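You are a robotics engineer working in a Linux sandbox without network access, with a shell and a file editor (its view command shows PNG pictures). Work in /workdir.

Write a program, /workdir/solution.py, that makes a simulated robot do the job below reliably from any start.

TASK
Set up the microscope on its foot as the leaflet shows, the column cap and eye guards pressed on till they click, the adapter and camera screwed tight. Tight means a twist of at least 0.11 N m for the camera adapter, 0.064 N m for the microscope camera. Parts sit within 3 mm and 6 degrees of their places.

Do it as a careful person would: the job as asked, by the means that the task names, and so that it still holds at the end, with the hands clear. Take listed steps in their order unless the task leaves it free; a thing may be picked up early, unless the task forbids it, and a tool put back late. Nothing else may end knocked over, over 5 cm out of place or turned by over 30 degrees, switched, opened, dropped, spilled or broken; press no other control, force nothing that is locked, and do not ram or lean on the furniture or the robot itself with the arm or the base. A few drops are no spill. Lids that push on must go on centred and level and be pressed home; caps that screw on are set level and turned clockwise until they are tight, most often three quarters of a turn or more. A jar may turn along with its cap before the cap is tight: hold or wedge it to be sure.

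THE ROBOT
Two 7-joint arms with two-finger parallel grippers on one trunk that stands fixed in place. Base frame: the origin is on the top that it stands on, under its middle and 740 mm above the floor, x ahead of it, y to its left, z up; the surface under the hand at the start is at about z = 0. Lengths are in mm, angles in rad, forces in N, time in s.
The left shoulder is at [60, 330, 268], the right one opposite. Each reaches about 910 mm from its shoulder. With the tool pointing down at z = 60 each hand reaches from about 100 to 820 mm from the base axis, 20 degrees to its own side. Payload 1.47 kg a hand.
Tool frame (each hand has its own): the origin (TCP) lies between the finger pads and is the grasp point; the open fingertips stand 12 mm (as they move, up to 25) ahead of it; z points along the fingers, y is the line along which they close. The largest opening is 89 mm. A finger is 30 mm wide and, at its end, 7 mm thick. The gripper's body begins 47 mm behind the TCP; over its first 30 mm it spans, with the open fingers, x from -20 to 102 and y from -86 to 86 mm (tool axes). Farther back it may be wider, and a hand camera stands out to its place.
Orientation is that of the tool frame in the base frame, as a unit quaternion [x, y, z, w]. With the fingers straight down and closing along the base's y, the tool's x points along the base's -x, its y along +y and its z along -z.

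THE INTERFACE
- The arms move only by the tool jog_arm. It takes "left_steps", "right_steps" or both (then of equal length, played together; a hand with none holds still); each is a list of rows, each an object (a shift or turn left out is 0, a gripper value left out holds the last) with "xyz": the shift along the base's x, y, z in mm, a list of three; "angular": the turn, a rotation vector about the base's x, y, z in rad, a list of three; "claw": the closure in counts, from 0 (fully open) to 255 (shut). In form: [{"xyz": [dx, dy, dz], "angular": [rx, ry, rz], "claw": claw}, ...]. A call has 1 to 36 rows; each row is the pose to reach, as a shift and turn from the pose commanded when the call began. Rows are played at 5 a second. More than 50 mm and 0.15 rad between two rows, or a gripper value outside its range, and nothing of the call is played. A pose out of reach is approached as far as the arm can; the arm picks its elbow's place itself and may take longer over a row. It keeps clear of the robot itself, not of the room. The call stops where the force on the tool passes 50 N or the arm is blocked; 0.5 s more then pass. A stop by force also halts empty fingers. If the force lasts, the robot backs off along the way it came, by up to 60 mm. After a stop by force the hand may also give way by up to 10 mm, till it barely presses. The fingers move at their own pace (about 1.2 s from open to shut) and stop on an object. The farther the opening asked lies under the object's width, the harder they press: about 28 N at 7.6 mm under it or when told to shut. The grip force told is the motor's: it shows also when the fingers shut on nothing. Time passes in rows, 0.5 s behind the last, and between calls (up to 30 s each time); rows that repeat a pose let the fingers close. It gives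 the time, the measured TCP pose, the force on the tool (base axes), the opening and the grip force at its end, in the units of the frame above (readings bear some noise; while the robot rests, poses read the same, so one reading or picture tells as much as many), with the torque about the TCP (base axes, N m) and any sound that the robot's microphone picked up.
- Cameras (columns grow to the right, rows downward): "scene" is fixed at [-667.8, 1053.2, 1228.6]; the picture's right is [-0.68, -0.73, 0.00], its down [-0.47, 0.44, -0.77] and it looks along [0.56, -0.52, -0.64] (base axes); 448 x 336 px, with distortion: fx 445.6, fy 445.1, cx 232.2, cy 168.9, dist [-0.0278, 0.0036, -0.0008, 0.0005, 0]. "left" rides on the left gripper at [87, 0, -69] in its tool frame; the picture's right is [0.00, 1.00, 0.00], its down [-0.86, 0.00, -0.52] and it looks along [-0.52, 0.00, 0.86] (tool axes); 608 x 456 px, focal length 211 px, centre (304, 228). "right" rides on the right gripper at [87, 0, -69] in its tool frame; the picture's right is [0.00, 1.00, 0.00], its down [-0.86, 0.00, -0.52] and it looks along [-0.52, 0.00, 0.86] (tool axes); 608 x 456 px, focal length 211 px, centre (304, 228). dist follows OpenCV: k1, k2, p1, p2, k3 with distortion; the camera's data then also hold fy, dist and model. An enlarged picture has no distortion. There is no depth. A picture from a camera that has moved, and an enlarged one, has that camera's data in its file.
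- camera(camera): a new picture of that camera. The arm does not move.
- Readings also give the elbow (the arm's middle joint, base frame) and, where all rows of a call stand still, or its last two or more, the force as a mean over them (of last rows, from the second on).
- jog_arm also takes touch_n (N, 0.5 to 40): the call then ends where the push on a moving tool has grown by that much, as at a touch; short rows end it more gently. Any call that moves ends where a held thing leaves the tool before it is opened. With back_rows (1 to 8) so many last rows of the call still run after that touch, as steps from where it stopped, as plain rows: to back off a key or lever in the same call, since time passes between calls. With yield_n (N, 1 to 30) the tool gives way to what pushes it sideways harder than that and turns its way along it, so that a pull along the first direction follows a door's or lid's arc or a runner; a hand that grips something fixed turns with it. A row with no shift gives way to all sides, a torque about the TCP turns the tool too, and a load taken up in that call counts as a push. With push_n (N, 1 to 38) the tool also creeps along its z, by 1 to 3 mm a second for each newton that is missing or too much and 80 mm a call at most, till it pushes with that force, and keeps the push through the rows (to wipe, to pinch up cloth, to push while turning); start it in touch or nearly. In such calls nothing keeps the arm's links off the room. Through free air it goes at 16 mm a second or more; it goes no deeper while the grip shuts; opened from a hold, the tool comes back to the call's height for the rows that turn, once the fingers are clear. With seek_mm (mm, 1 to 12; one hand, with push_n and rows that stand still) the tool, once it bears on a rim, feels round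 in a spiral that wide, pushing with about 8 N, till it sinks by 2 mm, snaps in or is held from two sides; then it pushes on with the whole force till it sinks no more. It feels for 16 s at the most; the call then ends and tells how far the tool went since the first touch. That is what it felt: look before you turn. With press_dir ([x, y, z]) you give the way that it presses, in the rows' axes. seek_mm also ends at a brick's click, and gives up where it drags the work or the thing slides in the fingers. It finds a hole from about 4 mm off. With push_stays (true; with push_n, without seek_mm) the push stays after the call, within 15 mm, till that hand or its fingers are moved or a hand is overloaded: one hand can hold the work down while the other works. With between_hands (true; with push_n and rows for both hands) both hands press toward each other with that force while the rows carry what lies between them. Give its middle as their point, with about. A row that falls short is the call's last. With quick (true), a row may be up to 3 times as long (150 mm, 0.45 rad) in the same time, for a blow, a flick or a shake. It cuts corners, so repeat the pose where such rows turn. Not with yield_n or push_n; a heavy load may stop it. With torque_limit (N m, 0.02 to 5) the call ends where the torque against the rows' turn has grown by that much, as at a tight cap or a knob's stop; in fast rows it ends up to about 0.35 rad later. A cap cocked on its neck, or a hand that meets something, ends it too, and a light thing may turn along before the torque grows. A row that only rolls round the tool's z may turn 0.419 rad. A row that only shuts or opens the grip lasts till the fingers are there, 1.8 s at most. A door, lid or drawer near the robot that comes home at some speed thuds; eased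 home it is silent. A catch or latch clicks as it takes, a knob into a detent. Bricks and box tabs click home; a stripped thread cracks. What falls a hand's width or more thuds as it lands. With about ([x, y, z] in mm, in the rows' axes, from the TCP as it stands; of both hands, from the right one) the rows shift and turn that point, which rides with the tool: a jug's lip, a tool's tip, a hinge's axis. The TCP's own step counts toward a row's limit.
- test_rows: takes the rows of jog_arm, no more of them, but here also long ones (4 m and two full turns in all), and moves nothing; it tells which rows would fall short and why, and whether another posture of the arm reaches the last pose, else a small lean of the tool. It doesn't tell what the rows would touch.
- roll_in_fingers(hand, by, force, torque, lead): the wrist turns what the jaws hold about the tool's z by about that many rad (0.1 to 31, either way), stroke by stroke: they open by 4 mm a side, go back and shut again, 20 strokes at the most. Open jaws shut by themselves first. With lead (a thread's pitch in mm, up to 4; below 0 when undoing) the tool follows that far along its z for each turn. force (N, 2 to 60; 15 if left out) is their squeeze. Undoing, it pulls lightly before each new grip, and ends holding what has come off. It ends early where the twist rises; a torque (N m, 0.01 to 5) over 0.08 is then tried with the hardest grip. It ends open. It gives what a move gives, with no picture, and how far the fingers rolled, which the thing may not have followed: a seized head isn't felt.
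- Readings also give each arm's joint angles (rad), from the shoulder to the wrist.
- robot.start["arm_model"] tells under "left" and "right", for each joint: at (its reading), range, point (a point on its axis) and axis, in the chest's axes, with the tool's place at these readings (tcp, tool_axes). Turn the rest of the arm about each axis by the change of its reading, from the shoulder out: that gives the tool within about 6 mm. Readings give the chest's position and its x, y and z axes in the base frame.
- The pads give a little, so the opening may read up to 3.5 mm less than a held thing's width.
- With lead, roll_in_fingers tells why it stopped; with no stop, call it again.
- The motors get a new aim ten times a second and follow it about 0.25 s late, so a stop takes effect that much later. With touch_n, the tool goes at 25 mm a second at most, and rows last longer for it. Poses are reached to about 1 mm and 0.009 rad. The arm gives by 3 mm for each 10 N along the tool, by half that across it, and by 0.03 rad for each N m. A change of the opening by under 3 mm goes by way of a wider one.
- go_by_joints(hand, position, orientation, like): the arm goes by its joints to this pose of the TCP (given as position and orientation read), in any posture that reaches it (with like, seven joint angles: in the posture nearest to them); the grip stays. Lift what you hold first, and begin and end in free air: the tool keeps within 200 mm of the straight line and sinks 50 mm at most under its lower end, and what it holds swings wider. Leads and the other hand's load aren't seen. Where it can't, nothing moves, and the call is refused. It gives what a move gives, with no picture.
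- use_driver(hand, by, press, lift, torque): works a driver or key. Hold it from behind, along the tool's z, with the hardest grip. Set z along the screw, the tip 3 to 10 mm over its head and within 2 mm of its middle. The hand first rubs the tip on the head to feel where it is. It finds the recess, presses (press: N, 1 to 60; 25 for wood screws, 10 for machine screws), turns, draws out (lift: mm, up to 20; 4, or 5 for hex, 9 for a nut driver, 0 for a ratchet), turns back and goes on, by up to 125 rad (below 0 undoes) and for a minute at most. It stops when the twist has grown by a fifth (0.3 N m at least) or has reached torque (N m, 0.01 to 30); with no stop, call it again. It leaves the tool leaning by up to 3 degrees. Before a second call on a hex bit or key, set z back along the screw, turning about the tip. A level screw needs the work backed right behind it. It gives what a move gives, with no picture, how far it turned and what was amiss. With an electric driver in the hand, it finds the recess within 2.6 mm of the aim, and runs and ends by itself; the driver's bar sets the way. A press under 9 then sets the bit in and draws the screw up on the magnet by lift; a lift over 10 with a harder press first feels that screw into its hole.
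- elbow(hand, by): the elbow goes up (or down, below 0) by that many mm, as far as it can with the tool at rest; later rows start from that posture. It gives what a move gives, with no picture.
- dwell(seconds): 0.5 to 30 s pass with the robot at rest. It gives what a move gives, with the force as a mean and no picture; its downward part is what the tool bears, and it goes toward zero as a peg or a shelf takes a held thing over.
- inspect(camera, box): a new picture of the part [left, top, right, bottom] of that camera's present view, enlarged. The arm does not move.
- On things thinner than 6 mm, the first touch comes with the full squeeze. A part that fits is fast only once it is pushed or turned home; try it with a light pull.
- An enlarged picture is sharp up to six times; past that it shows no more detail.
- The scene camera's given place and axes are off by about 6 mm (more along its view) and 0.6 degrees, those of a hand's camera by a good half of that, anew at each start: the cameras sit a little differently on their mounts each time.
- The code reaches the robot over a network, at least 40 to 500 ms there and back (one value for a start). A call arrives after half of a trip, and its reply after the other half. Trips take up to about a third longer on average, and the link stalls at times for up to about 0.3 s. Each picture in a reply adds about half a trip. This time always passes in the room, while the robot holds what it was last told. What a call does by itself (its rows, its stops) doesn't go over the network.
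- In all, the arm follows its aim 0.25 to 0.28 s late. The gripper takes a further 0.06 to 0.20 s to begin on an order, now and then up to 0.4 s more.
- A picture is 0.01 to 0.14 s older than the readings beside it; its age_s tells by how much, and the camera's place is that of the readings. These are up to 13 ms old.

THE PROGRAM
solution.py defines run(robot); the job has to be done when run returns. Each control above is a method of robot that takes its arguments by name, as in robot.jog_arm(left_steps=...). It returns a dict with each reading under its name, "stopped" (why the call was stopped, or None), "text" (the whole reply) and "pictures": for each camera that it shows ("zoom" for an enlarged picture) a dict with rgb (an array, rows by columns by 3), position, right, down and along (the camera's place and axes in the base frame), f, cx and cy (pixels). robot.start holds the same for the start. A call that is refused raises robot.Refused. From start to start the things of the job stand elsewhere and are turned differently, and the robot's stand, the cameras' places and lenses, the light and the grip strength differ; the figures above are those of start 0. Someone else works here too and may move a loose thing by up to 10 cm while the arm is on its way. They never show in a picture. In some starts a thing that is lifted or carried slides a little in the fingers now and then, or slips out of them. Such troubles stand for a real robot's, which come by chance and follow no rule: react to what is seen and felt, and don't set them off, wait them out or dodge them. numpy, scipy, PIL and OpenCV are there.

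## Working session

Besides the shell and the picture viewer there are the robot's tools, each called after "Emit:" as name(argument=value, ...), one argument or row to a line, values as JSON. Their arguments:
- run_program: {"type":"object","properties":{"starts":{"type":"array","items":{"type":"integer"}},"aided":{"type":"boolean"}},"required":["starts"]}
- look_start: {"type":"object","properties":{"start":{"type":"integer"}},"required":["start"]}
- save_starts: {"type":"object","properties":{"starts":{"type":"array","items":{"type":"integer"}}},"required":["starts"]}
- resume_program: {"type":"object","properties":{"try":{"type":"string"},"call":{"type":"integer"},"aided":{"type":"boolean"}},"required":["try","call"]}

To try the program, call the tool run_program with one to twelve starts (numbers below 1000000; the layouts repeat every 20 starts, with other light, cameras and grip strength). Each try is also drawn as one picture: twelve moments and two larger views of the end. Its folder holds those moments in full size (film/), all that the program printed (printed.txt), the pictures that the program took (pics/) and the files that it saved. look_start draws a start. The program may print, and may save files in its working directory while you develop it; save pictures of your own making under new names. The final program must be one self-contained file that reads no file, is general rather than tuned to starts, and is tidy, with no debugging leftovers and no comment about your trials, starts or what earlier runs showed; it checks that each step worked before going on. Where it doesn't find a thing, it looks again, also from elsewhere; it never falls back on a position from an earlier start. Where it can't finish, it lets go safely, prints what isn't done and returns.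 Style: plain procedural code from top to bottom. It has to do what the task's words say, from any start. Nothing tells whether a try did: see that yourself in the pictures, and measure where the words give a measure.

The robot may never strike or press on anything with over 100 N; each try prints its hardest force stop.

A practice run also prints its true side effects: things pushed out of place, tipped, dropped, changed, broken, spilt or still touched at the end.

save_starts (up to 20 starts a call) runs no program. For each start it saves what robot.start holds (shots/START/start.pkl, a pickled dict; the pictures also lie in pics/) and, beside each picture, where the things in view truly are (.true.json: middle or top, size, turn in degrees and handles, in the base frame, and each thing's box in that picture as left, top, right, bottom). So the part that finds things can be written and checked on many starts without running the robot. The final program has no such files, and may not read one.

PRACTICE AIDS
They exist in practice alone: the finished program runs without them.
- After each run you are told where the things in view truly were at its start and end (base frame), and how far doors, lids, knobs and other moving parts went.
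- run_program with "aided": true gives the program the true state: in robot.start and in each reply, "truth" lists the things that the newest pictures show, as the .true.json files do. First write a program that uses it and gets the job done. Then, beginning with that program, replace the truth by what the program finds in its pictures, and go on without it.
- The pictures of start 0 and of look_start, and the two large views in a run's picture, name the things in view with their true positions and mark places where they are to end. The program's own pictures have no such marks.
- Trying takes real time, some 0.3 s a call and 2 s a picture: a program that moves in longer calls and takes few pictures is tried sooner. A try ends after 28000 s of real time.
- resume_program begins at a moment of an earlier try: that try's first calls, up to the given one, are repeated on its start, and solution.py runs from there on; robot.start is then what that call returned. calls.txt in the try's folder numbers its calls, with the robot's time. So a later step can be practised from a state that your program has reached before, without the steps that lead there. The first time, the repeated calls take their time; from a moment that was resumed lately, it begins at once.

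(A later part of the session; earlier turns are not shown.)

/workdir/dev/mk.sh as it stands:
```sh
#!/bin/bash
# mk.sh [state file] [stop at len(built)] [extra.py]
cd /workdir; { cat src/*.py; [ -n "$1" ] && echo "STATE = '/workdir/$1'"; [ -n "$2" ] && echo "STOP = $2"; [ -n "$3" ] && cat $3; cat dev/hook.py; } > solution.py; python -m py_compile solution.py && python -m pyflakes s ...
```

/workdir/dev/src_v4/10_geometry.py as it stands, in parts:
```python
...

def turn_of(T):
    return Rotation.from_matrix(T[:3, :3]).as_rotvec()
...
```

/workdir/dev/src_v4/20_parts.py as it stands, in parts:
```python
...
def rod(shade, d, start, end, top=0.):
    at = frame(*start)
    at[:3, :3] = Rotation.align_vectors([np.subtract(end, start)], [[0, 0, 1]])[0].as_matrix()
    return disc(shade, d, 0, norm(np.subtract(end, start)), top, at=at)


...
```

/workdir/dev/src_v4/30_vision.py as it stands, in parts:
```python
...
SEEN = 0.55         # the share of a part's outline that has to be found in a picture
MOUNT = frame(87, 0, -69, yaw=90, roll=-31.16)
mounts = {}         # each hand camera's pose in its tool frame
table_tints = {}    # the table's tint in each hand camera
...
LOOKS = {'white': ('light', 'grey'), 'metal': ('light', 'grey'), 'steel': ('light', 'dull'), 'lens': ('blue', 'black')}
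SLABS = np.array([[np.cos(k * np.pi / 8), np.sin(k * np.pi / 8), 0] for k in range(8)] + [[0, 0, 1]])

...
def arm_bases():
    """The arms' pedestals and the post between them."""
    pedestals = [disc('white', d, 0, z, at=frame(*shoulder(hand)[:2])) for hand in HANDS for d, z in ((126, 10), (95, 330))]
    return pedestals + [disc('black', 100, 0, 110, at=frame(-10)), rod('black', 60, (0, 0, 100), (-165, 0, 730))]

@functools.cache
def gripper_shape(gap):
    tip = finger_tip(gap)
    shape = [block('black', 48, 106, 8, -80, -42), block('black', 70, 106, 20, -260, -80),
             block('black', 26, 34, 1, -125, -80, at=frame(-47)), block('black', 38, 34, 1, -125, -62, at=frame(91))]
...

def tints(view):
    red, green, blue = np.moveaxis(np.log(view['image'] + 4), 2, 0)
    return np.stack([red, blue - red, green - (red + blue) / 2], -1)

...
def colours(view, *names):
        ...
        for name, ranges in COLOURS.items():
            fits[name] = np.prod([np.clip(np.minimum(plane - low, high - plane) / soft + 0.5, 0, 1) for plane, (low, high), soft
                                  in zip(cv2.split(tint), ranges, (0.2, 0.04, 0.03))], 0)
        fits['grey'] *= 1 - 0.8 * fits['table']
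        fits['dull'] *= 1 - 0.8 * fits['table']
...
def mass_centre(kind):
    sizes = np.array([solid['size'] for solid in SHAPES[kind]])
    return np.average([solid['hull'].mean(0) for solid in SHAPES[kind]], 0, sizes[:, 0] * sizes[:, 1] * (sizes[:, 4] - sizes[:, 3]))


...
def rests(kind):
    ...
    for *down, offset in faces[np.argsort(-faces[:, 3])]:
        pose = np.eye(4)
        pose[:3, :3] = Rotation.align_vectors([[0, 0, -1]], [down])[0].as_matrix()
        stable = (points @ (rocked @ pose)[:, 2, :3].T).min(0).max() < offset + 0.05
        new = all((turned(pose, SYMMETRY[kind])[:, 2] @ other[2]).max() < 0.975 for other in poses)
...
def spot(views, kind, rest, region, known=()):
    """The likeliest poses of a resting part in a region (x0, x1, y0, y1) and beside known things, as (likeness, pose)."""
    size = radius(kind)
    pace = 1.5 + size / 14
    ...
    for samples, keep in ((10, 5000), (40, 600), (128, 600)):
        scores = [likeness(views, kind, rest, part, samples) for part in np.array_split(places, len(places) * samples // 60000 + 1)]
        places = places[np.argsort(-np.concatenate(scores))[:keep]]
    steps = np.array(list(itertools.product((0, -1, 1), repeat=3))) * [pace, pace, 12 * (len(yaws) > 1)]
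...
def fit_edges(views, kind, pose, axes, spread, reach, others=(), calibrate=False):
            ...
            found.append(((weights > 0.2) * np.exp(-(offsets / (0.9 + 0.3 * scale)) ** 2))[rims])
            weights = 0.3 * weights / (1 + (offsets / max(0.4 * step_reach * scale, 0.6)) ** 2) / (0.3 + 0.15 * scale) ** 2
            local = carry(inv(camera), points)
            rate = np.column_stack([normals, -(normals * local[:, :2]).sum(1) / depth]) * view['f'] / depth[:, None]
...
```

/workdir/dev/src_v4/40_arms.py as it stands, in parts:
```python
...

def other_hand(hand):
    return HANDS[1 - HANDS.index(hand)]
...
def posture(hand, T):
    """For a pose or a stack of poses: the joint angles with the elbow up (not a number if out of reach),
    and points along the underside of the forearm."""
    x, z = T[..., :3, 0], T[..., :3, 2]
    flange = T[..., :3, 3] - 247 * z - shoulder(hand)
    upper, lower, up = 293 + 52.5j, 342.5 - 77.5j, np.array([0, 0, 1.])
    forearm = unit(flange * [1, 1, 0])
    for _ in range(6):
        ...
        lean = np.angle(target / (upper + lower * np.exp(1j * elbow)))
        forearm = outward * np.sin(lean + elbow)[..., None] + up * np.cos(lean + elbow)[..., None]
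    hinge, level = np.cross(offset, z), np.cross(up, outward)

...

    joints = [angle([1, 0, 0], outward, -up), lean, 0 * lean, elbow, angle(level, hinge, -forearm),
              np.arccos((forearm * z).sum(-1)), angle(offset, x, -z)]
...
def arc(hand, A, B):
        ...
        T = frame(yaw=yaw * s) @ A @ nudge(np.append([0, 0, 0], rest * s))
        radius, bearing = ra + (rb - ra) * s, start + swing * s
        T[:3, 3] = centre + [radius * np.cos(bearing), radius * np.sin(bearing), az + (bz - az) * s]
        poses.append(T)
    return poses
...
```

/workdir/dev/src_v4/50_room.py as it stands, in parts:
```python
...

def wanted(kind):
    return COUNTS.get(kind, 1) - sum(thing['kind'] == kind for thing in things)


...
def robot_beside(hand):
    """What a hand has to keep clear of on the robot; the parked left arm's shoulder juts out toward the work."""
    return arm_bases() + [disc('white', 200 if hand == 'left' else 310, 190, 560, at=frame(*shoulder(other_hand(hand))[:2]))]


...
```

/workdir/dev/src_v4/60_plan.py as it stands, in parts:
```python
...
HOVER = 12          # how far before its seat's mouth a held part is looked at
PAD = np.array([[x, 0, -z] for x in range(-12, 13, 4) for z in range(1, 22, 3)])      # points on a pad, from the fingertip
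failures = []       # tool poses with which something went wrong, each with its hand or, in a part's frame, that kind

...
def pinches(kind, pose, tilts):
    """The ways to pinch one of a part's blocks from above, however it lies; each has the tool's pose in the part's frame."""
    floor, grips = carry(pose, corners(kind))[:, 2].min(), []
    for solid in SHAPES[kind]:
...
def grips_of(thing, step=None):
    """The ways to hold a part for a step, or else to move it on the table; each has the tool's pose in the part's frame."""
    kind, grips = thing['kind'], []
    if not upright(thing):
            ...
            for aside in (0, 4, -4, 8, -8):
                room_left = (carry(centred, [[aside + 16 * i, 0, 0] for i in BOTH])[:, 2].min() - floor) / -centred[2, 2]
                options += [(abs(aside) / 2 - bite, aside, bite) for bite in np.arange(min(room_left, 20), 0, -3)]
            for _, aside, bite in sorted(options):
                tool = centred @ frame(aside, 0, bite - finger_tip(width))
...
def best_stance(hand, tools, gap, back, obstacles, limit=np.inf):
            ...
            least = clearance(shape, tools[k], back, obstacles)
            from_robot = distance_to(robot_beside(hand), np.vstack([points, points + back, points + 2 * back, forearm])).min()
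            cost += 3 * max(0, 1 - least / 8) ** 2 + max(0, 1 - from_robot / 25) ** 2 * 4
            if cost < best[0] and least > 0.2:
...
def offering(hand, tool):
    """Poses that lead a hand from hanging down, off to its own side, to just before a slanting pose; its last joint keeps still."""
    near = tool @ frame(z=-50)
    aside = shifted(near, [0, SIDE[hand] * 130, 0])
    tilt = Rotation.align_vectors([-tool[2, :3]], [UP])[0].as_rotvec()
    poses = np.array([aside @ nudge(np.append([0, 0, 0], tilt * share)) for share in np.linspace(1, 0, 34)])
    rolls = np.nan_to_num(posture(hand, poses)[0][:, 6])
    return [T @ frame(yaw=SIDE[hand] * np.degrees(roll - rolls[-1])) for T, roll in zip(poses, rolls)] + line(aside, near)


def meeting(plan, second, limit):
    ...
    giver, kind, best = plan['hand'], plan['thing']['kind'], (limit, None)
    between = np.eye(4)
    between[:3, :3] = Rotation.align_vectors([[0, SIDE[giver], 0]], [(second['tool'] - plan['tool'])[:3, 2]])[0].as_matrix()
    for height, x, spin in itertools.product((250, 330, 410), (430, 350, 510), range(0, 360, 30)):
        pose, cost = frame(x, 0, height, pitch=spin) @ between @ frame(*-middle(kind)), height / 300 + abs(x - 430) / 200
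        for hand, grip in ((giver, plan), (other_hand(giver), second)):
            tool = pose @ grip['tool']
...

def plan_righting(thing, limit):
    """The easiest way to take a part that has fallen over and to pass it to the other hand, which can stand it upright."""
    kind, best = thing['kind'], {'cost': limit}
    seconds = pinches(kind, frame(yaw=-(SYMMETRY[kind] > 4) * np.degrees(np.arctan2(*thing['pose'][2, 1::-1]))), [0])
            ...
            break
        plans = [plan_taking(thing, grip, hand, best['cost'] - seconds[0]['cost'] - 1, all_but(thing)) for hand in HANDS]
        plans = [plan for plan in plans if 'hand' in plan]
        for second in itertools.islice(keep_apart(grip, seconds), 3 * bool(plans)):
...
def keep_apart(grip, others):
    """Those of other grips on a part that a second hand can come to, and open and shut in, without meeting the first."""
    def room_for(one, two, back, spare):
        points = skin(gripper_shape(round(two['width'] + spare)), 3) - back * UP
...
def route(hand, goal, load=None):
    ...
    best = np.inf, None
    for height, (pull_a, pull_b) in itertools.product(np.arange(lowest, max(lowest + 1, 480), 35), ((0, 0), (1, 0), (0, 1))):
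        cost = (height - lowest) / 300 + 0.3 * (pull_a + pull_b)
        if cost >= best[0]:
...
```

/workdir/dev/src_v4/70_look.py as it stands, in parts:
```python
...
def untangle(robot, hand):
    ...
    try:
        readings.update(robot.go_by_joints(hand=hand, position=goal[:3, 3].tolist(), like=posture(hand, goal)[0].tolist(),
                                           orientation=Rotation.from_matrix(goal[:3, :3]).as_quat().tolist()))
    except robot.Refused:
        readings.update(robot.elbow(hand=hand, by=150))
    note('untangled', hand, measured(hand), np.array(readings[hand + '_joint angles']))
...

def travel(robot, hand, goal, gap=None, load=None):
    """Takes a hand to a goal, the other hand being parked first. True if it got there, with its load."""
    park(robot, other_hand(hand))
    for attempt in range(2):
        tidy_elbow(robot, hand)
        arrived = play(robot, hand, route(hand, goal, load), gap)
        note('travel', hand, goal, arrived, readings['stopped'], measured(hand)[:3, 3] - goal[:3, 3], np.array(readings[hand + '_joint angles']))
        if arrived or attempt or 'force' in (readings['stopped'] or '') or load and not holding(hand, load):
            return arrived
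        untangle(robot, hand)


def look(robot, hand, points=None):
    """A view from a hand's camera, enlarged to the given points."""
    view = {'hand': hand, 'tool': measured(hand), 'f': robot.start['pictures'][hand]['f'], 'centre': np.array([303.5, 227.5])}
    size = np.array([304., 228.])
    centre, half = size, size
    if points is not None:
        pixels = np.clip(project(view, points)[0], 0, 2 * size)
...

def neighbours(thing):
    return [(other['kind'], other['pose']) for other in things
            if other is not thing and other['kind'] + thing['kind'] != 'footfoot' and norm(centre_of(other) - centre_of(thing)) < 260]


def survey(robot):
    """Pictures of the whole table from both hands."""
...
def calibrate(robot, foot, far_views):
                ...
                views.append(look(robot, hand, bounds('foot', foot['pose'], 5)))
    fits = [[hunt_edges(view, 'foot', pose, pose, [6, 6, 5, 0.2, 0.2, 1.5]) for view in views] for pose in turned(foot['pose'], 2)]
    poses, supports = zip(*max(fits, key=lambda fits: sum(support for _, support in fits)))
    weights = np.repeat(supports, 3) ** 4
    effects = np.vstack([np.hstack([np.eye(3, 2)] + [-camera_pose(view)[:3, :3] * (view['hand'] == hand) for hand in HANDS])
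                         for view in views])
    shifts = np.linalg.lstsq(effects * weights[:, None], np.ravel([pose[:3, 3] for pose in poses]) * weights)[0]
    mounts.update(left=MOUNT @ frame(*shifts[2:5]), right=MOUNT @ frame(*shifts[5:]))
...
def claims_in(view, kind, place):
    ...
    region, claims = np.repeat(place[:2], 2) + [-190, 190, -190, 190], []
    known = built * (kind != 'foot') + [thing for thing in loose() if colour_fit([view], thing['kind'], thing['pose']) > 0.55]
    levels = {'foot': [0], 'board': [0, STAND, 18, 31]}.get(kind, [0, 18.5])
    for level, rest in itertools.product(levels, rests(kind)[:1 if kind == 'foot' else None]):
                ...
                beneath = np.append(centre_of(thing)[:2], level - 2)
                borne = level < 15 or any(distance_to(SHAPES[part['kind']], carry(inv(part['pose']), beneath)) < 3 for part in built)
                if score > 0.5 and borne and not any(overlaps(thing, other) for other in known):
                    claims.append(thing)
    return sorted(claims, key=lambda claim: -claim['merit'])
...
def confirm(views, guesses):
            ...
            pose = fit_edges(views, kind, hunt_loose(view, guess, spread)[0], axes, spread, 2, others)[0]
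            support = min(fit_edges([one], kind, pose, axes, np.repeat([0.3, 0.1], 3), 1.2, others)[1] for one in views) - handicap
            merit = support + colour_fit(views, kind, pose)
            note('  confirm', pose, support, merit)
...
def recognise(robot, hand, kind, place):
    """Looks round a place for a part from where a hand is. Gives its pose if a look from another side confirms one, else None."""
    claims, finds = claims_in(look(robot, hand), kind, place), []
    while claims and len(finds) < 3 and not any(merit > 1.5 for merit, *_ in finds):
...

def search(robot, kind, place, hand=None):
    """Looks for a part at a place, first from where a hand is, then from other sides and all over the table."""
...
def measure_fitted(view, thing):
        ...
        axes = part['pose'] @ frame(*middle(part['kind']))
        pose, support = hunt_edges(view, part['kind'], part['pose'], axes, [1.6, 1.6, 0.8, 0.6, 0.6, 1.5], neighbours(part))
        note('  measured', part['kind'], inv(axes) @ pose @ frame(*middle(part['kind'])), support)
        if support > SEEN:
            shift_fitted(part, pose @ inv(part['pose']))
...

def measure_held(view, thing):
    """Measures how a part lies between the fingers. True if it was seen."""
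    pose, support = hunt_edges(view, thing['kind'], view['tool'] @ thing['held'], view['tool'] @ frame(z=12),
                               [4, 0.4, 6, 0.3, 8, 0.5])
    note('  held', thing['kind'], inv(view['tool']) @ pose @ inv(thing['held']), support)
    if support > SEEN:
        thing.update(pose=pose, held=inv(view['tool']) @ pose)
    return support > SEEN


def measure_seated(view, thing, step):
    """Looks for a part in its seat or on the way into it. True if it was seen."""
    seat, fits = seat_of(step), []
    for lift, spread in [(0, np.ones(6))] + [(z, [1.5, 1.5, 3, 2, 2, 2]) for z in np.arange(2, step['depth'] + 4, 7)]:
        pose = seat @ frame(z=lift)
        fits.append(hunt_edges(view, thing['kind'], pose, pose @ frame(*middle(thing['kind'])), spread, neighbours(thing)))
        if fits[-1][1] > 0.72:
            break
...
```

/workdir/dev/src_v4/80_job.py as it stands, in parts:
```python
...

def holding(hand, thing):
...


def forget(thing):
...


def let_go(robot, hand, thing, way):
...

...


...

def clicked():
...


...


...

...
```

```bash
cd /workdir; cp -r src dev/src_v5a; python - <<'E'
import sys; sys.path.insert(0,'dev')
from ed import *
# ---- behaviour
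func('80_job.py','holding','''
def shut_on(robot, hand, width):
    """Shuts the fingers. True if they met something of that width."""
    grip_to(robot, hand, 0)
    return -4 < readings[hand + '_finger_gap'] - width < 3
''')
sub('40_arms.py','''def other_hand(hand):''','''def holding(hand, thing):
    """True while the fingers are shut on a part, even if it has slid to where it is thinner."""
    return 'held' in thing and readings[hand + '_finger_gap'] > 3 and readings[hand + '_grasp_force'] > 5


def other_hand(hand):''')
func('80_job.py','take','''
def sighted(robot, hand, thing):
    """Measures a loose part from just above it; if it has gone, looks for it. True if it is about where it was."""
    kind = thing['kind']
    pose, support = hunt_loose(look(robot, hand, bounds(kind, thing['pose'], 3)), thing)
    note('seen', kind, pose, support, apart(pose, thing['pose']))
    if support < (0.42 if norm(carry(pose, middle(kind)) - centre_of(thing)) < 2 else SEEN):
        forget(thing)
        search(robot, kind, centre_of(thing), hand)
        return False
    if SYMMETRY[kind] > 4 and abs(pose[2, 2]) > 0.95:
        pose = pose @ frame(yaw=-np.degrees(turn_of(inv(thing['pose']) @ pose)[2]))
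    distance, angle = apart(pose, thing['pose'])
    thing['pose'] = pose
    return distance < 6 and angle < 10


def take(robot, plan):
    """Goes to a part, grips it and lifts it; one that slides at once is put back. True if the hand holds it."""
    hand, thing = plan['hand'], plan['thing']
    kind, way = thing['kind'], way_out(thing)
    thing.update(pose=plan['start'], width=plan['width'])
    tool = thing['pose'] @ plan['tool']
    if not travel(robot, hand, shifted(tool, way), plan['gap']):
        failures.append((hand, tool))
        return False
    settle(robot, hand, shifted(tool, way), 3)
    if 'way' not in thing and not sighted(robot, hand, thing):
        return False
    tool = thing['pose'] @ plan['tool']
    above = shifted(tool, way)
    if kind == 'board' and abs(thing['pose'][2, 3] - STAND) > 3:
        play(robot, hand, line(measured(hand), above) + line(above, shifted(tool, -2.5 * UP), 3), touch_n=3)
    elif play(robot, hand, line(measured(hand), above) + line(above, tool, 5), touch_n=6):
        settle(robot, hand, tool, 1.2)
    if apart(measured(hand), tool)[0] < 4 and shut_on(robot, hand, plan['width']):
        gap, thing['held'] = readings[hand + '_finger_gap'], inv(measured(hand)) @ thing['pose']
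        thing['held'][1, 3] = inv(plan['tool'])[1, 3]
        note('gripped', measured(hand)[:3, 3] - tool[:3, 3], readings[hand + '_finger_gap'], readings[hand + '_grasp_force'], np.array(readings[hand + '_ft_force']))
        play(robot, hand, line(tool, shifted(tool, thing.pop('way', 30 * UP)), 10))
        if readings[hand + '_finger_gap'] > gap - 1.5:
            return True
        if holding(hand, thing):
            play(robot, hand, line(measured(hand), tool, 3), touch_n=3)
    note('MISSED', kind, readings['stopped'], measured(hand)[:3, 3] - tool[:3, 3], readings[hand + '_finger_gap'])
    failures.extend([(hand, tool), (kind, plan['tool'])])
    let_go(robot, hand, thing, (above - measured(hand))[:3, 3])
    thing.pop('way', None)
    return False
''')
sub('80_job.py','''                grip_to(robot, taker, 0)
                note('passed', inv(goal) @ measured(taker), readings[taker + '_finger_gap'], second['width'], np.array(readings[taker + '_ft_force']), said())
                if holding(taker, dict(thing, width=second['width'])):
''','''                if shut_on(robot, taker, second['width']):
''')
func('70_look.py','measure_held','''
def measure_held(view, thing):
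    """Measures how a part lies between the fingers, where it may have slid down. True if it was seen."""
    best = SEEN, None
    for sag, handicap in ((0, 0), (16, 0.08)):
        if best[0] < 0.7:
            start, axes = (shifted(view['tool'] @ T, -sag * UP) for T in (thing['held'], frame(z=12)))
            pose, support = hunt_edges(view, thing['kind'], start, axes, [4, 0.4, 6, 0.3, 8, 0.5])
            note('  held', thing['kind'], inv(view['tool']) @ pose @ inv(thing['held']), support)
            if support - handicap > best[0]:
                best = support - handicap, pose
    if best[1] is not None:
        thing.update(pose=best[1], held=inv(view['tool']) @ best[1])
    return best[1] is not None
''')
sub('30_vision.py','''    return pedestals + [disc('black', 100, 0, 110, at=frame(-10)), rod('black', 60, (0, 0, 100), (-165, 0, 730))]''',
'''    return pedestals + [disc('black', 100, 0, 110, at=frame(-10)), block('black', 110, 56, 5, 85, 105, at=frame(22)),
                        rod('black', 60, (0, 0, 100), (-165, 0, 730))]''')
E
awk '{ if (length($0)>120 && $0 !~ /^ *note\(/) print FILENAME":"FNR": "length($0) }' src/*.py | tr '\n' ' '
```

```text
src/30_vision.py:33: 124 src/30_vision.py:126: 128 src/30_vision.py:171: 132 src/30_vision.py:275: 122 src/30_vision.py:290: 132 src/30_vision.py:375: 123 src/50_room.py:102: 125 src/60_plan.py:20: 123 src/60_plan.py:36: 125 src/60_plan.py:65: 124 src/60_plan.py:75: 121 src/60_plan.py:102: 126 src/60_plan.py:192: 132 src/60_plan.py:198: 122 src/60_plan.py:205: 124 src/60_plan.py:207: 121 src/60_plan.py:220: 123 src/60_plan.py:226: 121 src/60_plan.py:237: 121 src/60_plan.py:299: 125 src/70_look.py:16: 122 src/70_look.py:61: 126 src/70_look.py:79: 134 src/70_look.py:130: 131 src/70_look.py:133: 124 src/70_look.py:167: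 126 src/70_look.py:174: 133 src/70_look.py:192: 131 src/70_look.py:201: 130 src/70_look.py:254: 124 src/70_look.py:281: 123 src/80_job.py:155: 126 src/80_job.py:171: 122 src/80_job.py:190: 125 src/80_job.py:362: 124 
```

```bash
cd /workdir; python - <<'E'
import sys; sys.path.insert(0,'dev')
from ed import *
s=open('src/10_geometry.py').read()
open('src/10_geometry.py','w').write('''"""Sets up the stereo microscope on its foot, in the leaflet's order.

Every part is described by a few rounded blocks. The hand cameras find the parts by their colours and measure them
by their edges: on the table, between the fingers and in their seats. For each step the easier hand and grip are
chosen; a part that is out of reach is first moved to a free spot, and one that has fallen over is stood up by
passing it from hand to hand. Lengths are in mm, and angles in degrees unless they come from or go to the robot.
"""

'''+s)
V='30_vision.py'
sub(V,'''    pedestals = [disc('white', d, 0, z, at=frame(*shoulder(hand)[:2])) for hand in HANDS for d, z in ((126, 10), (95, 330))]
''','''    pedestals = [disc('white', d, 0, height, at=frame(*shoulder(hand)[:2]))
                 for hand in HANDS for d, height in ((126, 10), (95, 330))]
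''')
sub(V,'''            fits[name] = np.prod([np.clip(np.minimum(plane - low, high - plane) / soft + 0.5, 0, 1) for plane, (low, high), soft
                                  in zip(cv2.split(tint), ranges, (0.2, 0.04, 0.03))], 0)
''','''            fits[name] = np.prod([np.clip(np.minimum(plane - low, high - plane) / soft + 0.5, 0, 1)
                                  for plane, (low, high), soft in zip(cv2.split(tint), ranges, (0.2, 0.04, 0.03))], 0)
''')
sub(V,'''    return np.average([solid['hull'].mean(0) for solid in SHAPES[kind]], 0, sizes[:, 0] * sizes[:, 1] * (sizes[:, 4] - sizes[:, 3]))
''','''    volumes = sizes[:, 0] * sizes[:, 1] * (sizes[:, 4] - sizes[:, 3])
    return np.average([solid['hull'].mean(0) for solid in SHAPES[kind]], 0, volumes)
''')
sub(V,'''    """The likeliest poses of a resting part in a region (x0, x1, y0, y1) and beside known things, as (likeness, pose)."""
''','''    """The likeliest poses of a resting part in a region (x0, x1, y0, y1), beside known things: (likeness, pose)."""
''')
sub(V,'''        scores = [likeness(views, kind, rest, part, samples) for part in np.array_split(places, len(places) * samples // 60000 + 1)]
''','''        batches = np.array_split(places, len(places) * samples // 60000 + 1)
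        scores = [likeness(views, kind, rest, batch, samples) for batch in batches]
''')
sub(V,'''            weights = 0.3 * weights / (1 + (offsets / max(0.4 * step_reach * scale, 0.6)) ** 2) / (0.3 + 0.15 * scale) ** 2
''','''            outlying = 1 + (offsets / max(0.4 * step_reach * scale, 0.6)) ** 2
            weights = 0.3 * weights / outlying / (0.3 + 0.15 * scale) ** 2
''')
sub(V,'''def gripper_shape(gap):
    tip''','''def gripper_shape(gap):
    """The gripper's body and camera, then each finger's pad, back and link, in the tool frame."""
    tip''')
sub(V,'''def tints(view):
''','''def tints(view):
    """Each pixel's brightness, blueness and greenness."""
''')
sub(V,'''MOUNT = frame(87, 0, -69, yaw=90, roll=-31.16)
''','''MOUNT = frame(87, 0, -69, yaw=90, roll=-31.16)      # a hand camera's nominal pose in its tool frame
''')
sub(V,'''SLABS = np.array(''','''# The directions of the slabs whose common part stands in for a block when rays are traced.
SLABS = np.array(''')
A='40_arms.py'
sub(A,'''        radius, bearing = ra + (rb - ra) * s, start + swing * s
        T[:3, 3] = centre + [radius * np.cos(bearing), radius * np.sin(bearing), az + (bz - az) * s]
''','''        reach, bearing = ra + (rb - ra) * s, start + swing * s
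        T[:3, 3] = centre + [reach * np.cos(bearing), reach * np.sin(bearing), az + (bz - az) * s]
''')
sub(A,'''    """For a pose or a stack of poses: the joint angles with the elbow up (not a number if out of reach),
    and points along the underside of the forearm."""
''','''    """The joint angles, with the elbow up, for a pose or a stack of poses, and points under the forearm.

    The angles are not a number where a pose is out of reach.
    """
''')
sub(A,'''    upper, lower, up = 293 + 52.5j, 342.5 - 77.5j, np.array([0, 0, 1.])
''','''    upper, lower = 293 + 52.5j, 342.5 - 77.5j       # the two links in the arm's plane: length, and offset across it
''')
sub(A,'+ up * np.cos(lean + elbow)','+ UP * np.cos(lean + elbow)')
sub(A,'np.cross(up, outward)','np.cross(UP, outward)')
sub(A,'outward, -up)','outward, -UP)')
R='50_room.py'
sub(R,'''    return arm_bases() + [disc('white', 200 if hand == 'left' else 310, 190, 560, at=frame(*shoulder(other_hand(hand))[:2]))]
''','''    other_arm = disc('white', 200 if hand == 'left' else 310, 190, 560, at=frame(*shoulder(other_hand(hand))[:2]))
    return arm_bases() + [other_arm]
''')
sub(R,'''def wanted(kind):
''','''def wanted(kind):
    """How many parts of a kind have not been found."""
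''')
sub(R,'''def wanted(kind):''','''def forget(thing):
    things[:] = all_but(thing)


def wanted(kind):''')
sub('80_job.py','''def forget(thing):
    things[:] = [other for other in things if other is not thing]


''','')
P='60_plan.py'
sub(P,'''PAD = np.array([[x, 0, -z] for x in range(-12, 13, 4) for z in range(1, 22, 3)])      # points on a pad, from the fingertip
''','''PAD = np.array([[x, 0, -z] for x in range(-12, 13, 4) for z in range(1, 22, 3)])    # on a pad, from the fingertip
''')
sub(P,'''    """The ways to pinch one of a part's blocks from above, however it lies; each has the tool's pose in the part's frame."""
''','''    """The ways to pinch one of a part's blocks from above, however it lies, with the tool in the part's frame."""
''')
sub(P,'''    """The ways to hold a part for a step, or else to move it on the table; each has the tool's pose in the part's frame."""
''','''    """The ways to hold a part for a step, or else to move it on the table, with the tool in the part's frame."""
''')
sub(P,'''                room_left = (carry(centred, [[aside + 16 * i, 0, 0] for i in BOTH])[:, 2].min() - floor) / -centred[2, 2]
                options += [(abs(aside) / 2 - bite, aside, bite) for bite in np.arange(min(room_left, 20), 0, -3)]
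''','''                edges = carry(centred, [[aside + 16 * i, 0, 0] for i in BOTH])
                deepest = min((edges[:, 2].min() - floor) / -centred[2, 2], 20)
                options += [(abs(aside) / 2 - bite, aside, bite) for bite in np.arange(deepest, 0, -3)]
''')
sub(P,'''            from_robot = distance_to(robot_beside(hand), np.vstack([points, points + back, points + 2 * back, forearm])).min()
''','''            swept = np.vstack([points, points + back, points + 2 * back, forearm])
            from_robot = distance_to(robot_beside(hand), swept).min()
''')
sub(P,'''    """Poses that lead a hand from hanging down, off to its own side, to just before a slanting pose; its last joint keeps still."""
''','''    """Poses from hanging down, off to the hand's own side, to just before a slanting pose; the last joint rests."""
''')
sub(P,'''    return [T @ frame(yaw=SIDE[hand] * np.degrees(roll - rolls[-1])) for T, roll in zip(poses, rolls)] + line(aside, near)
''','''    yaws = SIDE[hand] * np.degrees(rolls - rolls[-1])
    return [T @ frame(yaw=yaw) for T, yaw in zip(poses, yaws)] + line(aside, near)
''')
sub(P,'''    between = np.eye(4)
    between[:3, :3] = Rotation.align_vectors([[0, SIDE[giver], 0]], [(second['tool'] - plan['tool'])[:3, 2]])[0].as_matrix()
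''','''    between = turning((second['tool'] - plan['tool'])[:3, 2], [0, SIDE[giver], 0])
''')
sub(P,'''        pose, cost = frame(x, 0, height, pitch=spin) @ between @ frame(*-middle(kind)), height / 300 + abs(x - 430) / 200
''','''        pose = frame(x, 0, height, pitch=spin) @ between @ frame(*-middle(kind))
        cost = height / 300 + abs(x - 430) / 200
''')
sub(P,'''    tilt = Rotation.align_vectors([-tool[2, :3]], [UP])[0].as_rotvec()
''','''    tilt = turn_of(turning(UP, -tool[2, :3]))
''')
sub('10_geometry.py','''def turn_of(T):''','''def turning(direction, onto):
    """The least turn that brings one direction onto another."""
    T = np.eye(4)
    T[:3, :3] = Rotation.align_vectors([onto], [direction])[0].as_matrix()
    return T


def turn_of(T):''')
sub('20_parts.py','''    at = frame(*start)
    at[:3, :3] = Rotation.align_vectors([np.subtract(end, start)], [[0, 0, 1]])[0].as_matrix()
    return disc(shade, d, 0, norm(np.subtract(end, start)), top, at=at)
''','''    """A round block from one point to another."""
    along = np.subtract(end, start)
    return disc(shade, d, 0, norm(along), top, at=frame(*start) @ turning(UP, along))
''')
sub(V,'''        pose = np.eye(4)
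        pose[:3, :3] = Rotation.align_vectors([[0, 0, -1]], [down])[0].as_matrix()
''','''        pose = turning(down, -UP)
''')
sub(P,'''    """The easiest way to take a part that has fallen over and to pass it to the other hand, which can stand it upright."""
''','''    """The easiest way to take a part that has fallen over and pass it to the other hand, which can stand it up."""
''')
sub(P,'''        plans = [plan_taking(thing, grip, hand, best['cost'] - seconds[0]['cost'] - 1, all_but(thing)) for hand in HANDS]
''','''        left_over = best['cost'] - seconds[0]['cost'] - 1
        plans = [plan_taking(thing, grip, hand, left_over, all_but(thing)) for hand in HANDS]
''')
sub(P,'''    """Those of other grips on a part that a second hand can come to, and open and shut in, without meeting the first."""
''','''    """Those other grips on a part that a second hand can come to, open and shut in without meeting the first."""
''')
sub(P,'''    for height, (pull_a, pull_b) in itertools.product(np.arange(lowest, max(lowest + 1, 480), 35), ((0, 0), (1, 0), (0, 1))):
''','''    levels = np.arange(lowest, max(lowest + 1, 480), 35)
    for height, (pull_a, pull_b) in itertools.product(levels, ((0, 0), (1, 0), (0, 1))):
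''')
# keep_apart before its user
s=open('src/'+P).read()
import re
m=re.search(r'def keep_apart.*?\n\n\n(?=def )',s,re.S); k=m.group(0); s=s.replace(k,'').replace('def plan_righting',k+'def plan_righting'); open('src/'+P,'w').write(s)
L='70_look.py'
sub(L,'''        readings.update(robot.go_by_joints(hand=hand, position=goal[:3, 3].tolist(), like=posture(hand, goal)[0].tolist(),
                                           orientation=Rotation.from_matrix(goal[:3, :3]).as_quat().tolist()))
''','''        readings.update(robot.go_by_joints(hand=hand, position=goal[:3, 3].tolist(),
                                           orientation=Rotation.from_matrix(goal[:3, :3]).as_quat().tolist(),
                                           like=posture(hand, goal)[0].tolist()))
''')
sub(L,'''    view = {'hand': hand, 'tool': measured(hand), 'f': robot.start['pictures'][hand]['f'], 'centre': np.array([303.5, 227.5])}
    size = np.array([304., 228.])
''','''    size = np.array([304., 228.])
    view = {'hand': hand, 'tool': measured(hand), 'f': robot.start['pictures'][hand]['f'], 'centre': size - 0.5}
''')
func(L,'neighbours','''
def neighbours(thing):
    """The kinds and poses of the other parts that may hide some of this one."""
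    return [(other['kind'], other['pose']) for other in all_but(thing)
            if norm(centre_of(other) - centre_of(thing)) < 260 and not other['kind'] == thing['kind'] == 'foot']
''')
sub(L,'''    fits = [[hunt_edges(view, 'foot', pose, pose, [6, 6, 5, 0.2, 0.2, 1.5]) for view in views] for pose in turned(foot['pose'], 2)]
''','''    if not views:
        return False
    fits = [[hunt_edges(view, 'foot', pose, pose, [6, 6, 5, 0.2, 0.2, 1.5]) for view in views]
            for pose in turned(foot['pose'], 2)]
''')
sub(L,'''    effects = np.vstack([np.hstack([np.eye(3, 2)] + [-camera_pose(view)[:3, :3] * (view['hand'] == hand) for hand in HANDS])
                         for view in views])
''','''    # Where a view shows the foot follows from the foot's true place and from the shift of that view's camera.
    effects = np.block([[np.eye(3, 2)] + [-camera_pose(view)[:3, :3] * (view['hand'] == hand) for hand in HANDS]
                        for view in views])
''')
sub(L,'''    known = built * (kind != 'foot') + [thing for thing in loose() if colour_fit([view], thing['kind'], thing['pose']) > 0.55]
''','''    known = [thing for thing in loose() if colour_fit([view], thing['kind'], thing['pose']) > 0.55]
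    known += built if kind != 'foot' else []
''')
sub(L,'''                borne = level < 15 or any(distance_to(SHAPES[part['kind']], carry(inv(part['pose']), beneath)) < 3 for part in built)
''','''                borne = level < 15 or any(distance_to(SHAPES[part['kind']], carry(inv(part['pose']), beneath)) < 3
                                          for part in built)
''')
sub(L,'''            support = min(fit_edges([one], kind, pose, axes, np.repeat([0.3, 0.1], 3), 1.2, others)[1] for one in views) - handicap
''','''            supports = [fit_edges([one], kind, pose, axes, np.repeat([0.3, 0.1], 3), 1.2, others)[1] for one in views]
            support = min(supports) - handicap
''')
sub(L,'''    """Looks round a place for a part from where a hand is. Gives its pose if a look from another side confirms one, else None."""
''','''    """Looks round a place for a part from where a hand is. Gives a pose that a second look confirms, or None."""
''')
sub(L,'''        pose, support = hunt_edges(view, part['kind'], part['pose'], axes, [1.6, 1.6, 0.8, 0.6, 0.6, 1.5], neighbours(part))
''','''        pose, support = hunt_edges(view, part['kind'], part['pose'], axes, [1.6, 1.6, 0.8, 0.6, 0.6, 1.5],
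                                   neighbours(part))
''')
sub(L,'''        fits.append(hunt_edges(view, thing['kind'], pose, pose @ frame(*middle(thing['kind'])), spread, neighbours(thing)))
''','''        axes = pose @ frame(*middle(thing['kind']))
        fits.append(hunt_edges(view, thing['kind'], pose, axes, spread, neighbours(thing)))
''')
func(L,'travel','''
def travel(robot, hand, goal, gap=None, load=None):
    """Takes a hand to a goal, the other hand being parked first. True if it got there, with its load."""
    park(robot, other_hand(hand))
    for attempt in range(2):
        tidy_elbow(robot, hand)
        arrived = play(robot, hand, route(hand, goal, load), gap)
        if not arrived and not readings['stopped'] and apart(measured(hand), goal)[0] < 20:
            arrived = play(robot, hand, line(measured(hand), goal, 10), gap)
        note('travel', hand, goal, arrived, readings['stopped'], measured(hand)[:3, 3] - goal[:3, 3], np.array(readings[hand + '_joint angles']))
        if arrived or attempt or 'force' in (readings['stopped'] or '') or load and not holding(hand, load):
            return arrived
        untangle(robot, hand)
''')
s=open('src/'+L).read()
m=re.search(r'def shift_fitted.*?\n\n\n(?=def )',s,re.S); k=m.group(0); s=s.replace(k,'').replace('def search(',k+'def search('); open('src/'+L,'w').write(s)
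E
sed -n 1,30p src/10_geometry.py; awk '{ if (length($0)>120 && $0 !~ /^ *note\(/) print FILENAME":"FNR": "length($0) }' src/*.py | tr '\n' ' '
```

```text
"""Sets up the stereo microscope on its foot, in the leaflet's order.

Every part is described by a few rounded blocks. The hand cameras find the parts by their colours and measure them
by their edges: on the table, between the fingers and in their seats. For each step the easier hand and grip are
chosen; a part that is out of reach is first moved to a free spot, and one that has fallen over is stood up by
passing it from hand to hand. Lengths are in mm, and angles in degrees unless they come from or go to the robot.
"""

import functools
import itertools

import cv2
import numpy as np
from scipy.spatial import ConvexHull
from scipy.spatial.transform import Rotation


# ------------------------------------------------------------------ frames

UP = np.array([0, 0, 1.])


def frame(x=0., y=0., z=0., yaw=0., pitch=0., roll=0.):
    """A pose as a 4 x 4 matrix, from mm and degrees."""
    T = np.eye(4)
    T[:3, :3] = Rotation.from_euler('ZYX', [yaw, pitch, roll], degrees=True).as_matrix()
    T[:3, 3] = x, y, z
    return T


src/80_job.py:151: 126 src/80_job.py:167: 122 src/80_job.py:186: 125 src/80_job.py:358: 124 
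```

```bash
cd /workdir; python - <<'E'
import sys; sys.path.insert(0,'dev')
from ed import *
J='80_job.py'
func(J,'put_aside','''
def put_aside(robot, hand, thing):
    """Sets a held part on a free spot, the same way up; failing that, lowers it till it touches something."""
    thing['pose'] = measured(hand) @ thing['held']
    for place in free_spots(thing):
        if holding(hand, thing):
            poses = resting_at(thing, place)
            _, k = best_stance(hand, poses @ inv(thing['held']), thing['width'] + 10, 40 * UP, all_but(thing), 12)
            if k is not None:
                set_down(robot, hand, thing, poses[k])
    if holding(hand, thing):
        play(robot, hand, line(measured(hand), shifted(measured(hand), -measured(hand)[2, 3] * UP), 5), touch_n=3)
''')
func(J,'clicked','''
def clicked():
    """True if a click has been heard since this was last asked."""
    return 'snap' in readings.pop('heard', '')
''')
func(J,'screw_on','''
def screw_on(robot, hand, thing, step):
    """Turns a held part clockwise in strokes. True once it has run home and twice resisted with the step's torque."""
    resisted, total = False, 0
    for _ in range(14):
        start = measured(hand)
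        part = start @ thing['held']
        onward, _ = roll_left(hand)
        angles = np.arange(0.05, 0.8, 0.05) if resisted else np.arange(0.08, min(np.pi, onward - 0.3), 0.08)
        poses = [part @ frame(yaw=-np.degrees(angle)) @ inv(thing['held']) for angle in angles]
        play(robot, hand, poses, push_n=5, torque_limit=step['torque'])
        total += apart(start, measured(hand))[1]
        note('turned', apart(start, measured(hand))[1], total, measured(hand), np.array(readings[hand + '_wrist_torque']), np.array(readings[hand + '_ft_force']), roll_left(hand), said())
        stopped = 'torque' in (readings['stopped'] or '')
        if stopped and resisted and total > 270:
            return True
        resisted = stopped
        grip_to(robot, hand, 72)
        part = measured(hand) @ thing['held']
        onward, back = roll_left(hand)
        quarters = min(np.pi * (onward < 3.5), -back - 0.3) // (np.pi / 2)
        angles = np.arange(0, 90 * quarters + 1, 7.5)
        play(robot, hand, [part @ frame(yaw=angle) @ inv(thing['held']) for angle in angles])
        grip_to(robot, hand, 0)
        if not holding(hand, thing):
            break
    return False
''')
sub('40_arms.py','''def other_hand(hand):''','''def roll_left(hand):
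    """How far the tool can still turn about its z, in rad, one way and the other."""
    return readings[hand + " joints allow a turn about the tool's z of"]


def other_hand(hand):''')
func(J,'insert','''
def to_go(hand, thing, step):
    """How far a held part stands before the place where it is to be let go."""
    return (inv(seat_of(step)) @ measured(hand) @ thing['held'])[2, 3] - step.get('short', 0)


def work_in(robot, hand, thing, step):
    """Pushes a part that has met its seat further in, feeling for the way where it stalls. True if it clicked."""
    axis, click, stalls = seat_of(step)[:3, 2], False, 0
    while holding(hand, thing) and not click and to_go(hand, thing, step) > 1.2 and stalls < 2:
        before = to_go(hand, thing, step)
        if stalls == 0:
            guided = 6 < before < step['depth'] - 8
            click = press(robot, hand, axis, 8, **({'yield_n': 1} if guided else {}))
        elif before > 1.5 + step.get('thread', 0) and step['depth'] > 3:
            click = press(robot, hand, axis, step['force'], seek_mm=3)
        note('seek' if stalls else 'push', *where(hand, thing, step))
        stalls = stalls + 1 if to_go(hand, thing, step) > before - 1 else 0
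    return click


def insert(robot, hand, thing, step):
    """Lowers a held part into its seat and presses or screws it home. True if it is."""
    axis, home = seat_of(step)[:3, 2], seat_of(step) @ inv(thing['held'])
    start, entered, stop = (shifted(home, axis * z)
                            for z in (step['depth'] + 3.5, step['depth'] - 5, step.get('short', -3)))
    play(robot, hand, line(measured(hand), start, 6))
    settle(robot, hand, start, 0.7)
    note('aligned', *where(hand, thing, step))
    readings.pop('heard', None)
    play(robot, hand, line(start, entered, 1.5) + line(entered, stop, 5), touch_n=5)
    note('touch', *where(hand, thing, step))
    click = clicked() or work_in(robot, hand, thing, step)
    for force in (step['force'], step['force'] + 6):
        if 'click' in step and not click and holding(hand, thing):
            click = press(robot, hand, axis, force)
            note('press', *where(hand, thing, step))
    if not holding(hand, thing):
        return False
    if 'click' in step:
        return click
    if 'torque' in step:
        return to_go(hand, thing, step) < step['thread'] + 1.5 and screw_on(robot, hand, thing, step)
    if to_go(hand, thing, step) > 1.5:
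        measure_held(look(robot, hand, bounds(thing['kind'], measured(hand) @ thing['held'], 6)), thing)
    return -3 < to_go(hand, thing, step) < 1.5
''')
func(J,'put','''
def put(robot, hand, thing, step):
    """Brings a held part to its place on the part that bears it, and fits it. True if that worked."""
    lift = frame(z=step['depth'] + HOVER)
    if not travel(robot, hand, seat_of(step) @ lift @ inv(thing['held']), load=thing):
        return False
    for _ in range(3):
        play(robot, hand, [measured(hand)])
        thing['pose'] = measured(hand) @ thing['held']
        mouth = carry(seat_of(step) @ lift, corners(thing['kind']) * [1.4, 1.4, 0] - [0, 0, 30])
        view = look(robot, hand, np.vstack([bounds(thing['kind'], thing['pose'], 3), mouth]))
        if not (holding(hand, thing) and measure_held(view, thing) and measure_fitted(view, built[step['on']])):
            break
        if insert(robot, hand, thing, step):
            return True
        if not holding(hand, thing):
            break
        rise = step['depth'] + HOVER - step.get('short', 0) - to_go(hand, thing, step)
        play(robot, hand, line(measured(hand), shifted(measured(hand), seat_of(step)[:3, 2] * rise), 5), yield_n=1)
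    return False
''')
func(J,'in_place','''
def in_place(thing, seat, slack):
    """True if a part lies within slack mm and twice as many degrees of its seat."""
    off, point = inv(seat) @ thing['pose'], middle(thing['kind'])
    lean = np.degrees(np.arccos(min(off[2, 2], 1)))
    angle = lean if SYMMETRY[thing['kind']] > 2 else apart(seat, thing['pose'])[1]
    return norm(carry(off, point) - point) < slack and angle < 2 * slack
''')
sub(J,'''        if fitted if 'click' in step or 'torque' in step else home:
''','''        fast = fitted if 'click' in step or 'torque' in step else home
        if fast:
''')
sub(J,'''         {'kind': 'camera', 'on': 15, 'seat': frame(z=27.4, yaw=-4), 'depth': 7.1, 'force': 8, 'thread': 3, 'torque': 0.09}]
''','''         {'kind': 'camera', 'on': 15, 'seat': frame(z=27.4, yaw=-4), 'depth': 7.1, 'force': 8, 'thread': 3,
          'torque': 0.09}]
''')
sub(J,'''# The leaflet's steps: each part, the number of the step whose part bears it, its seat on that part,
# how far before the seat the two first meet, and the push that brings it home.
''','''# The leaflet's steps after the foot: each part, the number of the step whose part bears it (the foot is 0), its seat
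# on that part, how far before the seat the two first meet, and the push that brings it home. A part may have to click,
# or be screwed down a thread of so many mm to a torque. The sleeve slides the last of its way ('short') by itself,
# as the column would meet the gripper.
''')
func(J,'run','''
def assemble(robot):
    """Finds the parts and fits one after the other, as far as that works."""
    if not get_to_know(robot):
        return
    for kind in filter(wanted, SHAPES):
        search(robot, kind, centre_of(built[0]))
    for step in STEPS:
        if not do_step(robot, step):
            return


def run(robot):
    for store in (readings, mounts, table_tints, things, built, room, failures):
        store.clear()
    readings.update(robot.start)
    mounts.update(left=MOUNT, right=MOUNT)
    try:
        assemble(robot)
    except robot.Refused as reason:
        print('The robot refused a call:', reason)
    if built:
        clear_hands(robot)
    undone = (['foot'] + [step['kind'] for step in STEPS])[len(built):]
    print('Not done: ' + ', '.join(undone) if undone else 'The microscope is set up.')
''')
s=open('dev/hook.py').read()
s=s.replace('''def do_step(robot, step):
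''','''def where(hand, thing, step):
    seat = seat_of(step)
    return carry(inv(seat), (measured(hand) @ thing['held'])[:3, 3]), np.array(readings[hand + '_ft_force']) @ seat[:3, :3], np.array(readings[hand + '_wrist_torque']) @ seat[:3, :3], readings[hand + '_finger_gap'], said()
def do_step(robot, step):
    if step is not STEPS[len(built) - 1]: return True
''')
open('dev/hook.py','w').write(s)
open('dev/final.sh','w').write('''#!/bin/bash
cd /workdir; cat src/*.py | grep -v '^ *note(' > solution.py; python -m py_compile solution.py && python -m pyflakes solution.py 2>/dev/null | head; grep -n "note\\|said\\|where(hand" solution.py | grep -v "np.where"; awk 'length($0)>120 {print FNR": "length($0)}' solution.py; wc -l solution.py
''')
E
chmod +x dev/final.sh; dev/final.sh; sed -n '/^def hand_over/,/^def press/p;/^def carry_out/,/^def do_step/p' solution.py; python -m pyflakes --version
```

```text
1915 solution.py
def hand_over(robot, plan):
    """Passes a part to the other hand, which takes it by its top. Gives the hand that has it then."""
    giver, taker, thing, second = plan['hand'], other_hand(plan['hand']), plan['thing'], plan['second']
    tool = plan['end'] @ plan['tool']
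    ways = {giver: offering(giver, tool)}
    ways[giver] += line(ways[giver][-1], tool, 25)
    if not travel(robot, giver, ways[giver][0], load=thing):
        return giver
    if play(robot, giver, ways[giver] + [tool]) and holding(giver, thing):
        thing['pose'] = measured(giver) @ thing['held']
        measure_held(look(robot, giver, bounds(thing['kind'], thing['pose'], 8)), thing)
        goal = thing['pose'] @ second['tool']
        ways[taker] = offering(taker, goal)
        if play(robot, taker, route(taker, ways[taker][0]) + ways[taker], min(89, second['width'] + 14)):
            ways[taker] += line(ways[taker][-1], goal, 5)
            if holding(giver, thing) and play(robot, taker, line(measured(taker), goal, 5), touch_n=4):
                settle(robot, taker, goal, 1)
                if shut_on(robot, taker, second['width']):
                    thing.update(held=inv(measured(taker)) @ thing['pose'], width=second['width'])
                    giver, taker = taker, giver
        grip_to(robot, taker, min(89, readings[taker + '_finger_gap'] + 14))
        retrace(robot, taker, ways[taker])
        park(robot, taker)
    if giver == plan['hand']:
        failures.extend([(giver, tool), (thing['kind'], second['tool'])])
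    retrace(robot, giver, ways[giver])
    return giver


def press(robot, hand, axis, force, **options):
def carry_out(robot, plan, step):
    """Makes one planned carry and sees what came of it. True if the step's part then sits in its place."""
    hand, thing, fitted = plan['hand'], plan['thing'], False
    if 'second' in plan:
        hand = hand_over(robot, plan)
    elif 'relay' in plan:
        set_down(robot, hand, thing, plan['end'])
    else:
        fitted = put(robot, hand, thing, step)
    if not fitted and holding(hand, thing):
        failures.append((hand, plan['end'] @ plan['tool']))
        put_aside(robot, hand, thing)
        if 'held' not in thing and 'second' not in plan:
            check_foot(robot)
    if 'held' not in thing:
        return False
    last = measured(hand) @ thing['held']
    let_go(robot, hand, thing, 55 * (seat_of(step)[:3, 2] if fitted else UP))
    if thing['kind'] == step['kind'] and norm((last - seat_of(step))[:2, 3]) < 60:
        home = seated(robot, hand, thing, step, last, 4 if fitted else 2.5)
        fast = fitted if 'click' in step or 'torque' in step else home
        if fast:
            thing['on'] = built[step['on']]
            built.append(thing)
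            return True
        if home is not None:
            return False
    forget(thing)
    search(robot, thing['kind'], last[:3, 3], hand)
    return False
def do_step(robot, step):
python3.13: No module named pyflakes
```

```bash
cd /workdir; cat > dev/lint.py <<'E'
import ast,builtins,symtable,sys,re
src=open('/workdir/solution.py').read(); tree=ast.parse(src)
top=symtable.symtable(src,'s','exec'); G={s.get_name() for s in top.get_symbols() if s.is_assigned() or s.is_imported() or s.is_namespace()}
used=set()
def walk(t):
    for s in t.get_symbols():
        if s.is_referenced() and (s.is_global() or t is top):
            used.add(s.get_name())
            if s.get_name() not in G and not hasattr(builtins,s.get_name()): print('undefined',s.get_name(),'in',t.get_name())
    for c in t.get_children(): walk(c)
walk(top)
print('unused globals',sorted(G-used))
for f in ast.walk(tree):
    if isinstance(f,ast.FunctionDef):
        st={n.id for n in ast.walk(f) if isinstance(n,ast.Name) and isinstance(n.ctx,ast.Store)}|{a.arg for a in f.args.args}
        ld={n.id for n in ast.walk(f) if isinstance(n,ast.Name) and isinstance(n.ctx,ast.Load)}
        if st-ld-{'_'}: print('unused in',f.name,st-ld-{'_'})
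        sh={x for x in st&G}
        if sh: print('shadow in',f.name,sh)
order={n.name:i for i,n in enumerate(tree.body) if isinstance(n,ast.FunctionDef)}
for n in tree.body:
    if isinstance(n,ast.FunctionDef):
        late={x.id for x in ast.walk(n) if isinstance(x,ast.Name) and order.get(x.id,-1)>order[n.name]}
        if late: print('forward in',n.name,late)
E
python dev/lint.py
```

```text
unused globals ['run']
shadow in frame {'x', 'z'}
shadow in outline {'x', 'z'}
shadow in block {'k', 'corners'}
shadow in distance_to {'x', 'k'}
shadow in gripper_shape {'side'}
shadow in project {'x'}
shadow in learn_table_tint {'x'}
shadow in sample {'k'}
shadow in template {'look'}
shadow in likeness_in {'k'}
shadow in visible_edges {'k'}
shadow in nearest_edges {'k', 'side'}
shadow in fit_edges {'calibrate', 'k'}
shadow in fit_resting {'calibrate'}
shadow in edge_strengths {'x'}
shadow in hanging {'x', 'z'}
shadow in posture {'x', 'z'}
shadow in line {'k'}
unused in take_stock {'merit'}
shadow in map_clutter {'x', 'k'}
shadow in pinches {'i', 'k', 'j'}
shadow in grips_of {'i'}
shadow in best_stance {'k'}
shadow in plan_taking {'k'}
shadow in plan_carry {'k'}
shadow in meeting {'x'}
shadow in keep_apart {'k'}
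shadow in survey {'x', 'side'}
shadow in search {'k'}
shadow in measure_seated {'z'}
shadow in set_down {'z'}
shadow in put_aside {'k'}
shadow in insert {'z'}
forward in block {'corners'}
forward in arm_bases {'shoulder'}
forward in template {'look'}
forward in fit_edges {'calibrate'}
forward in fit_resting {'calibrate'}
forward in press {'clicked'}
```

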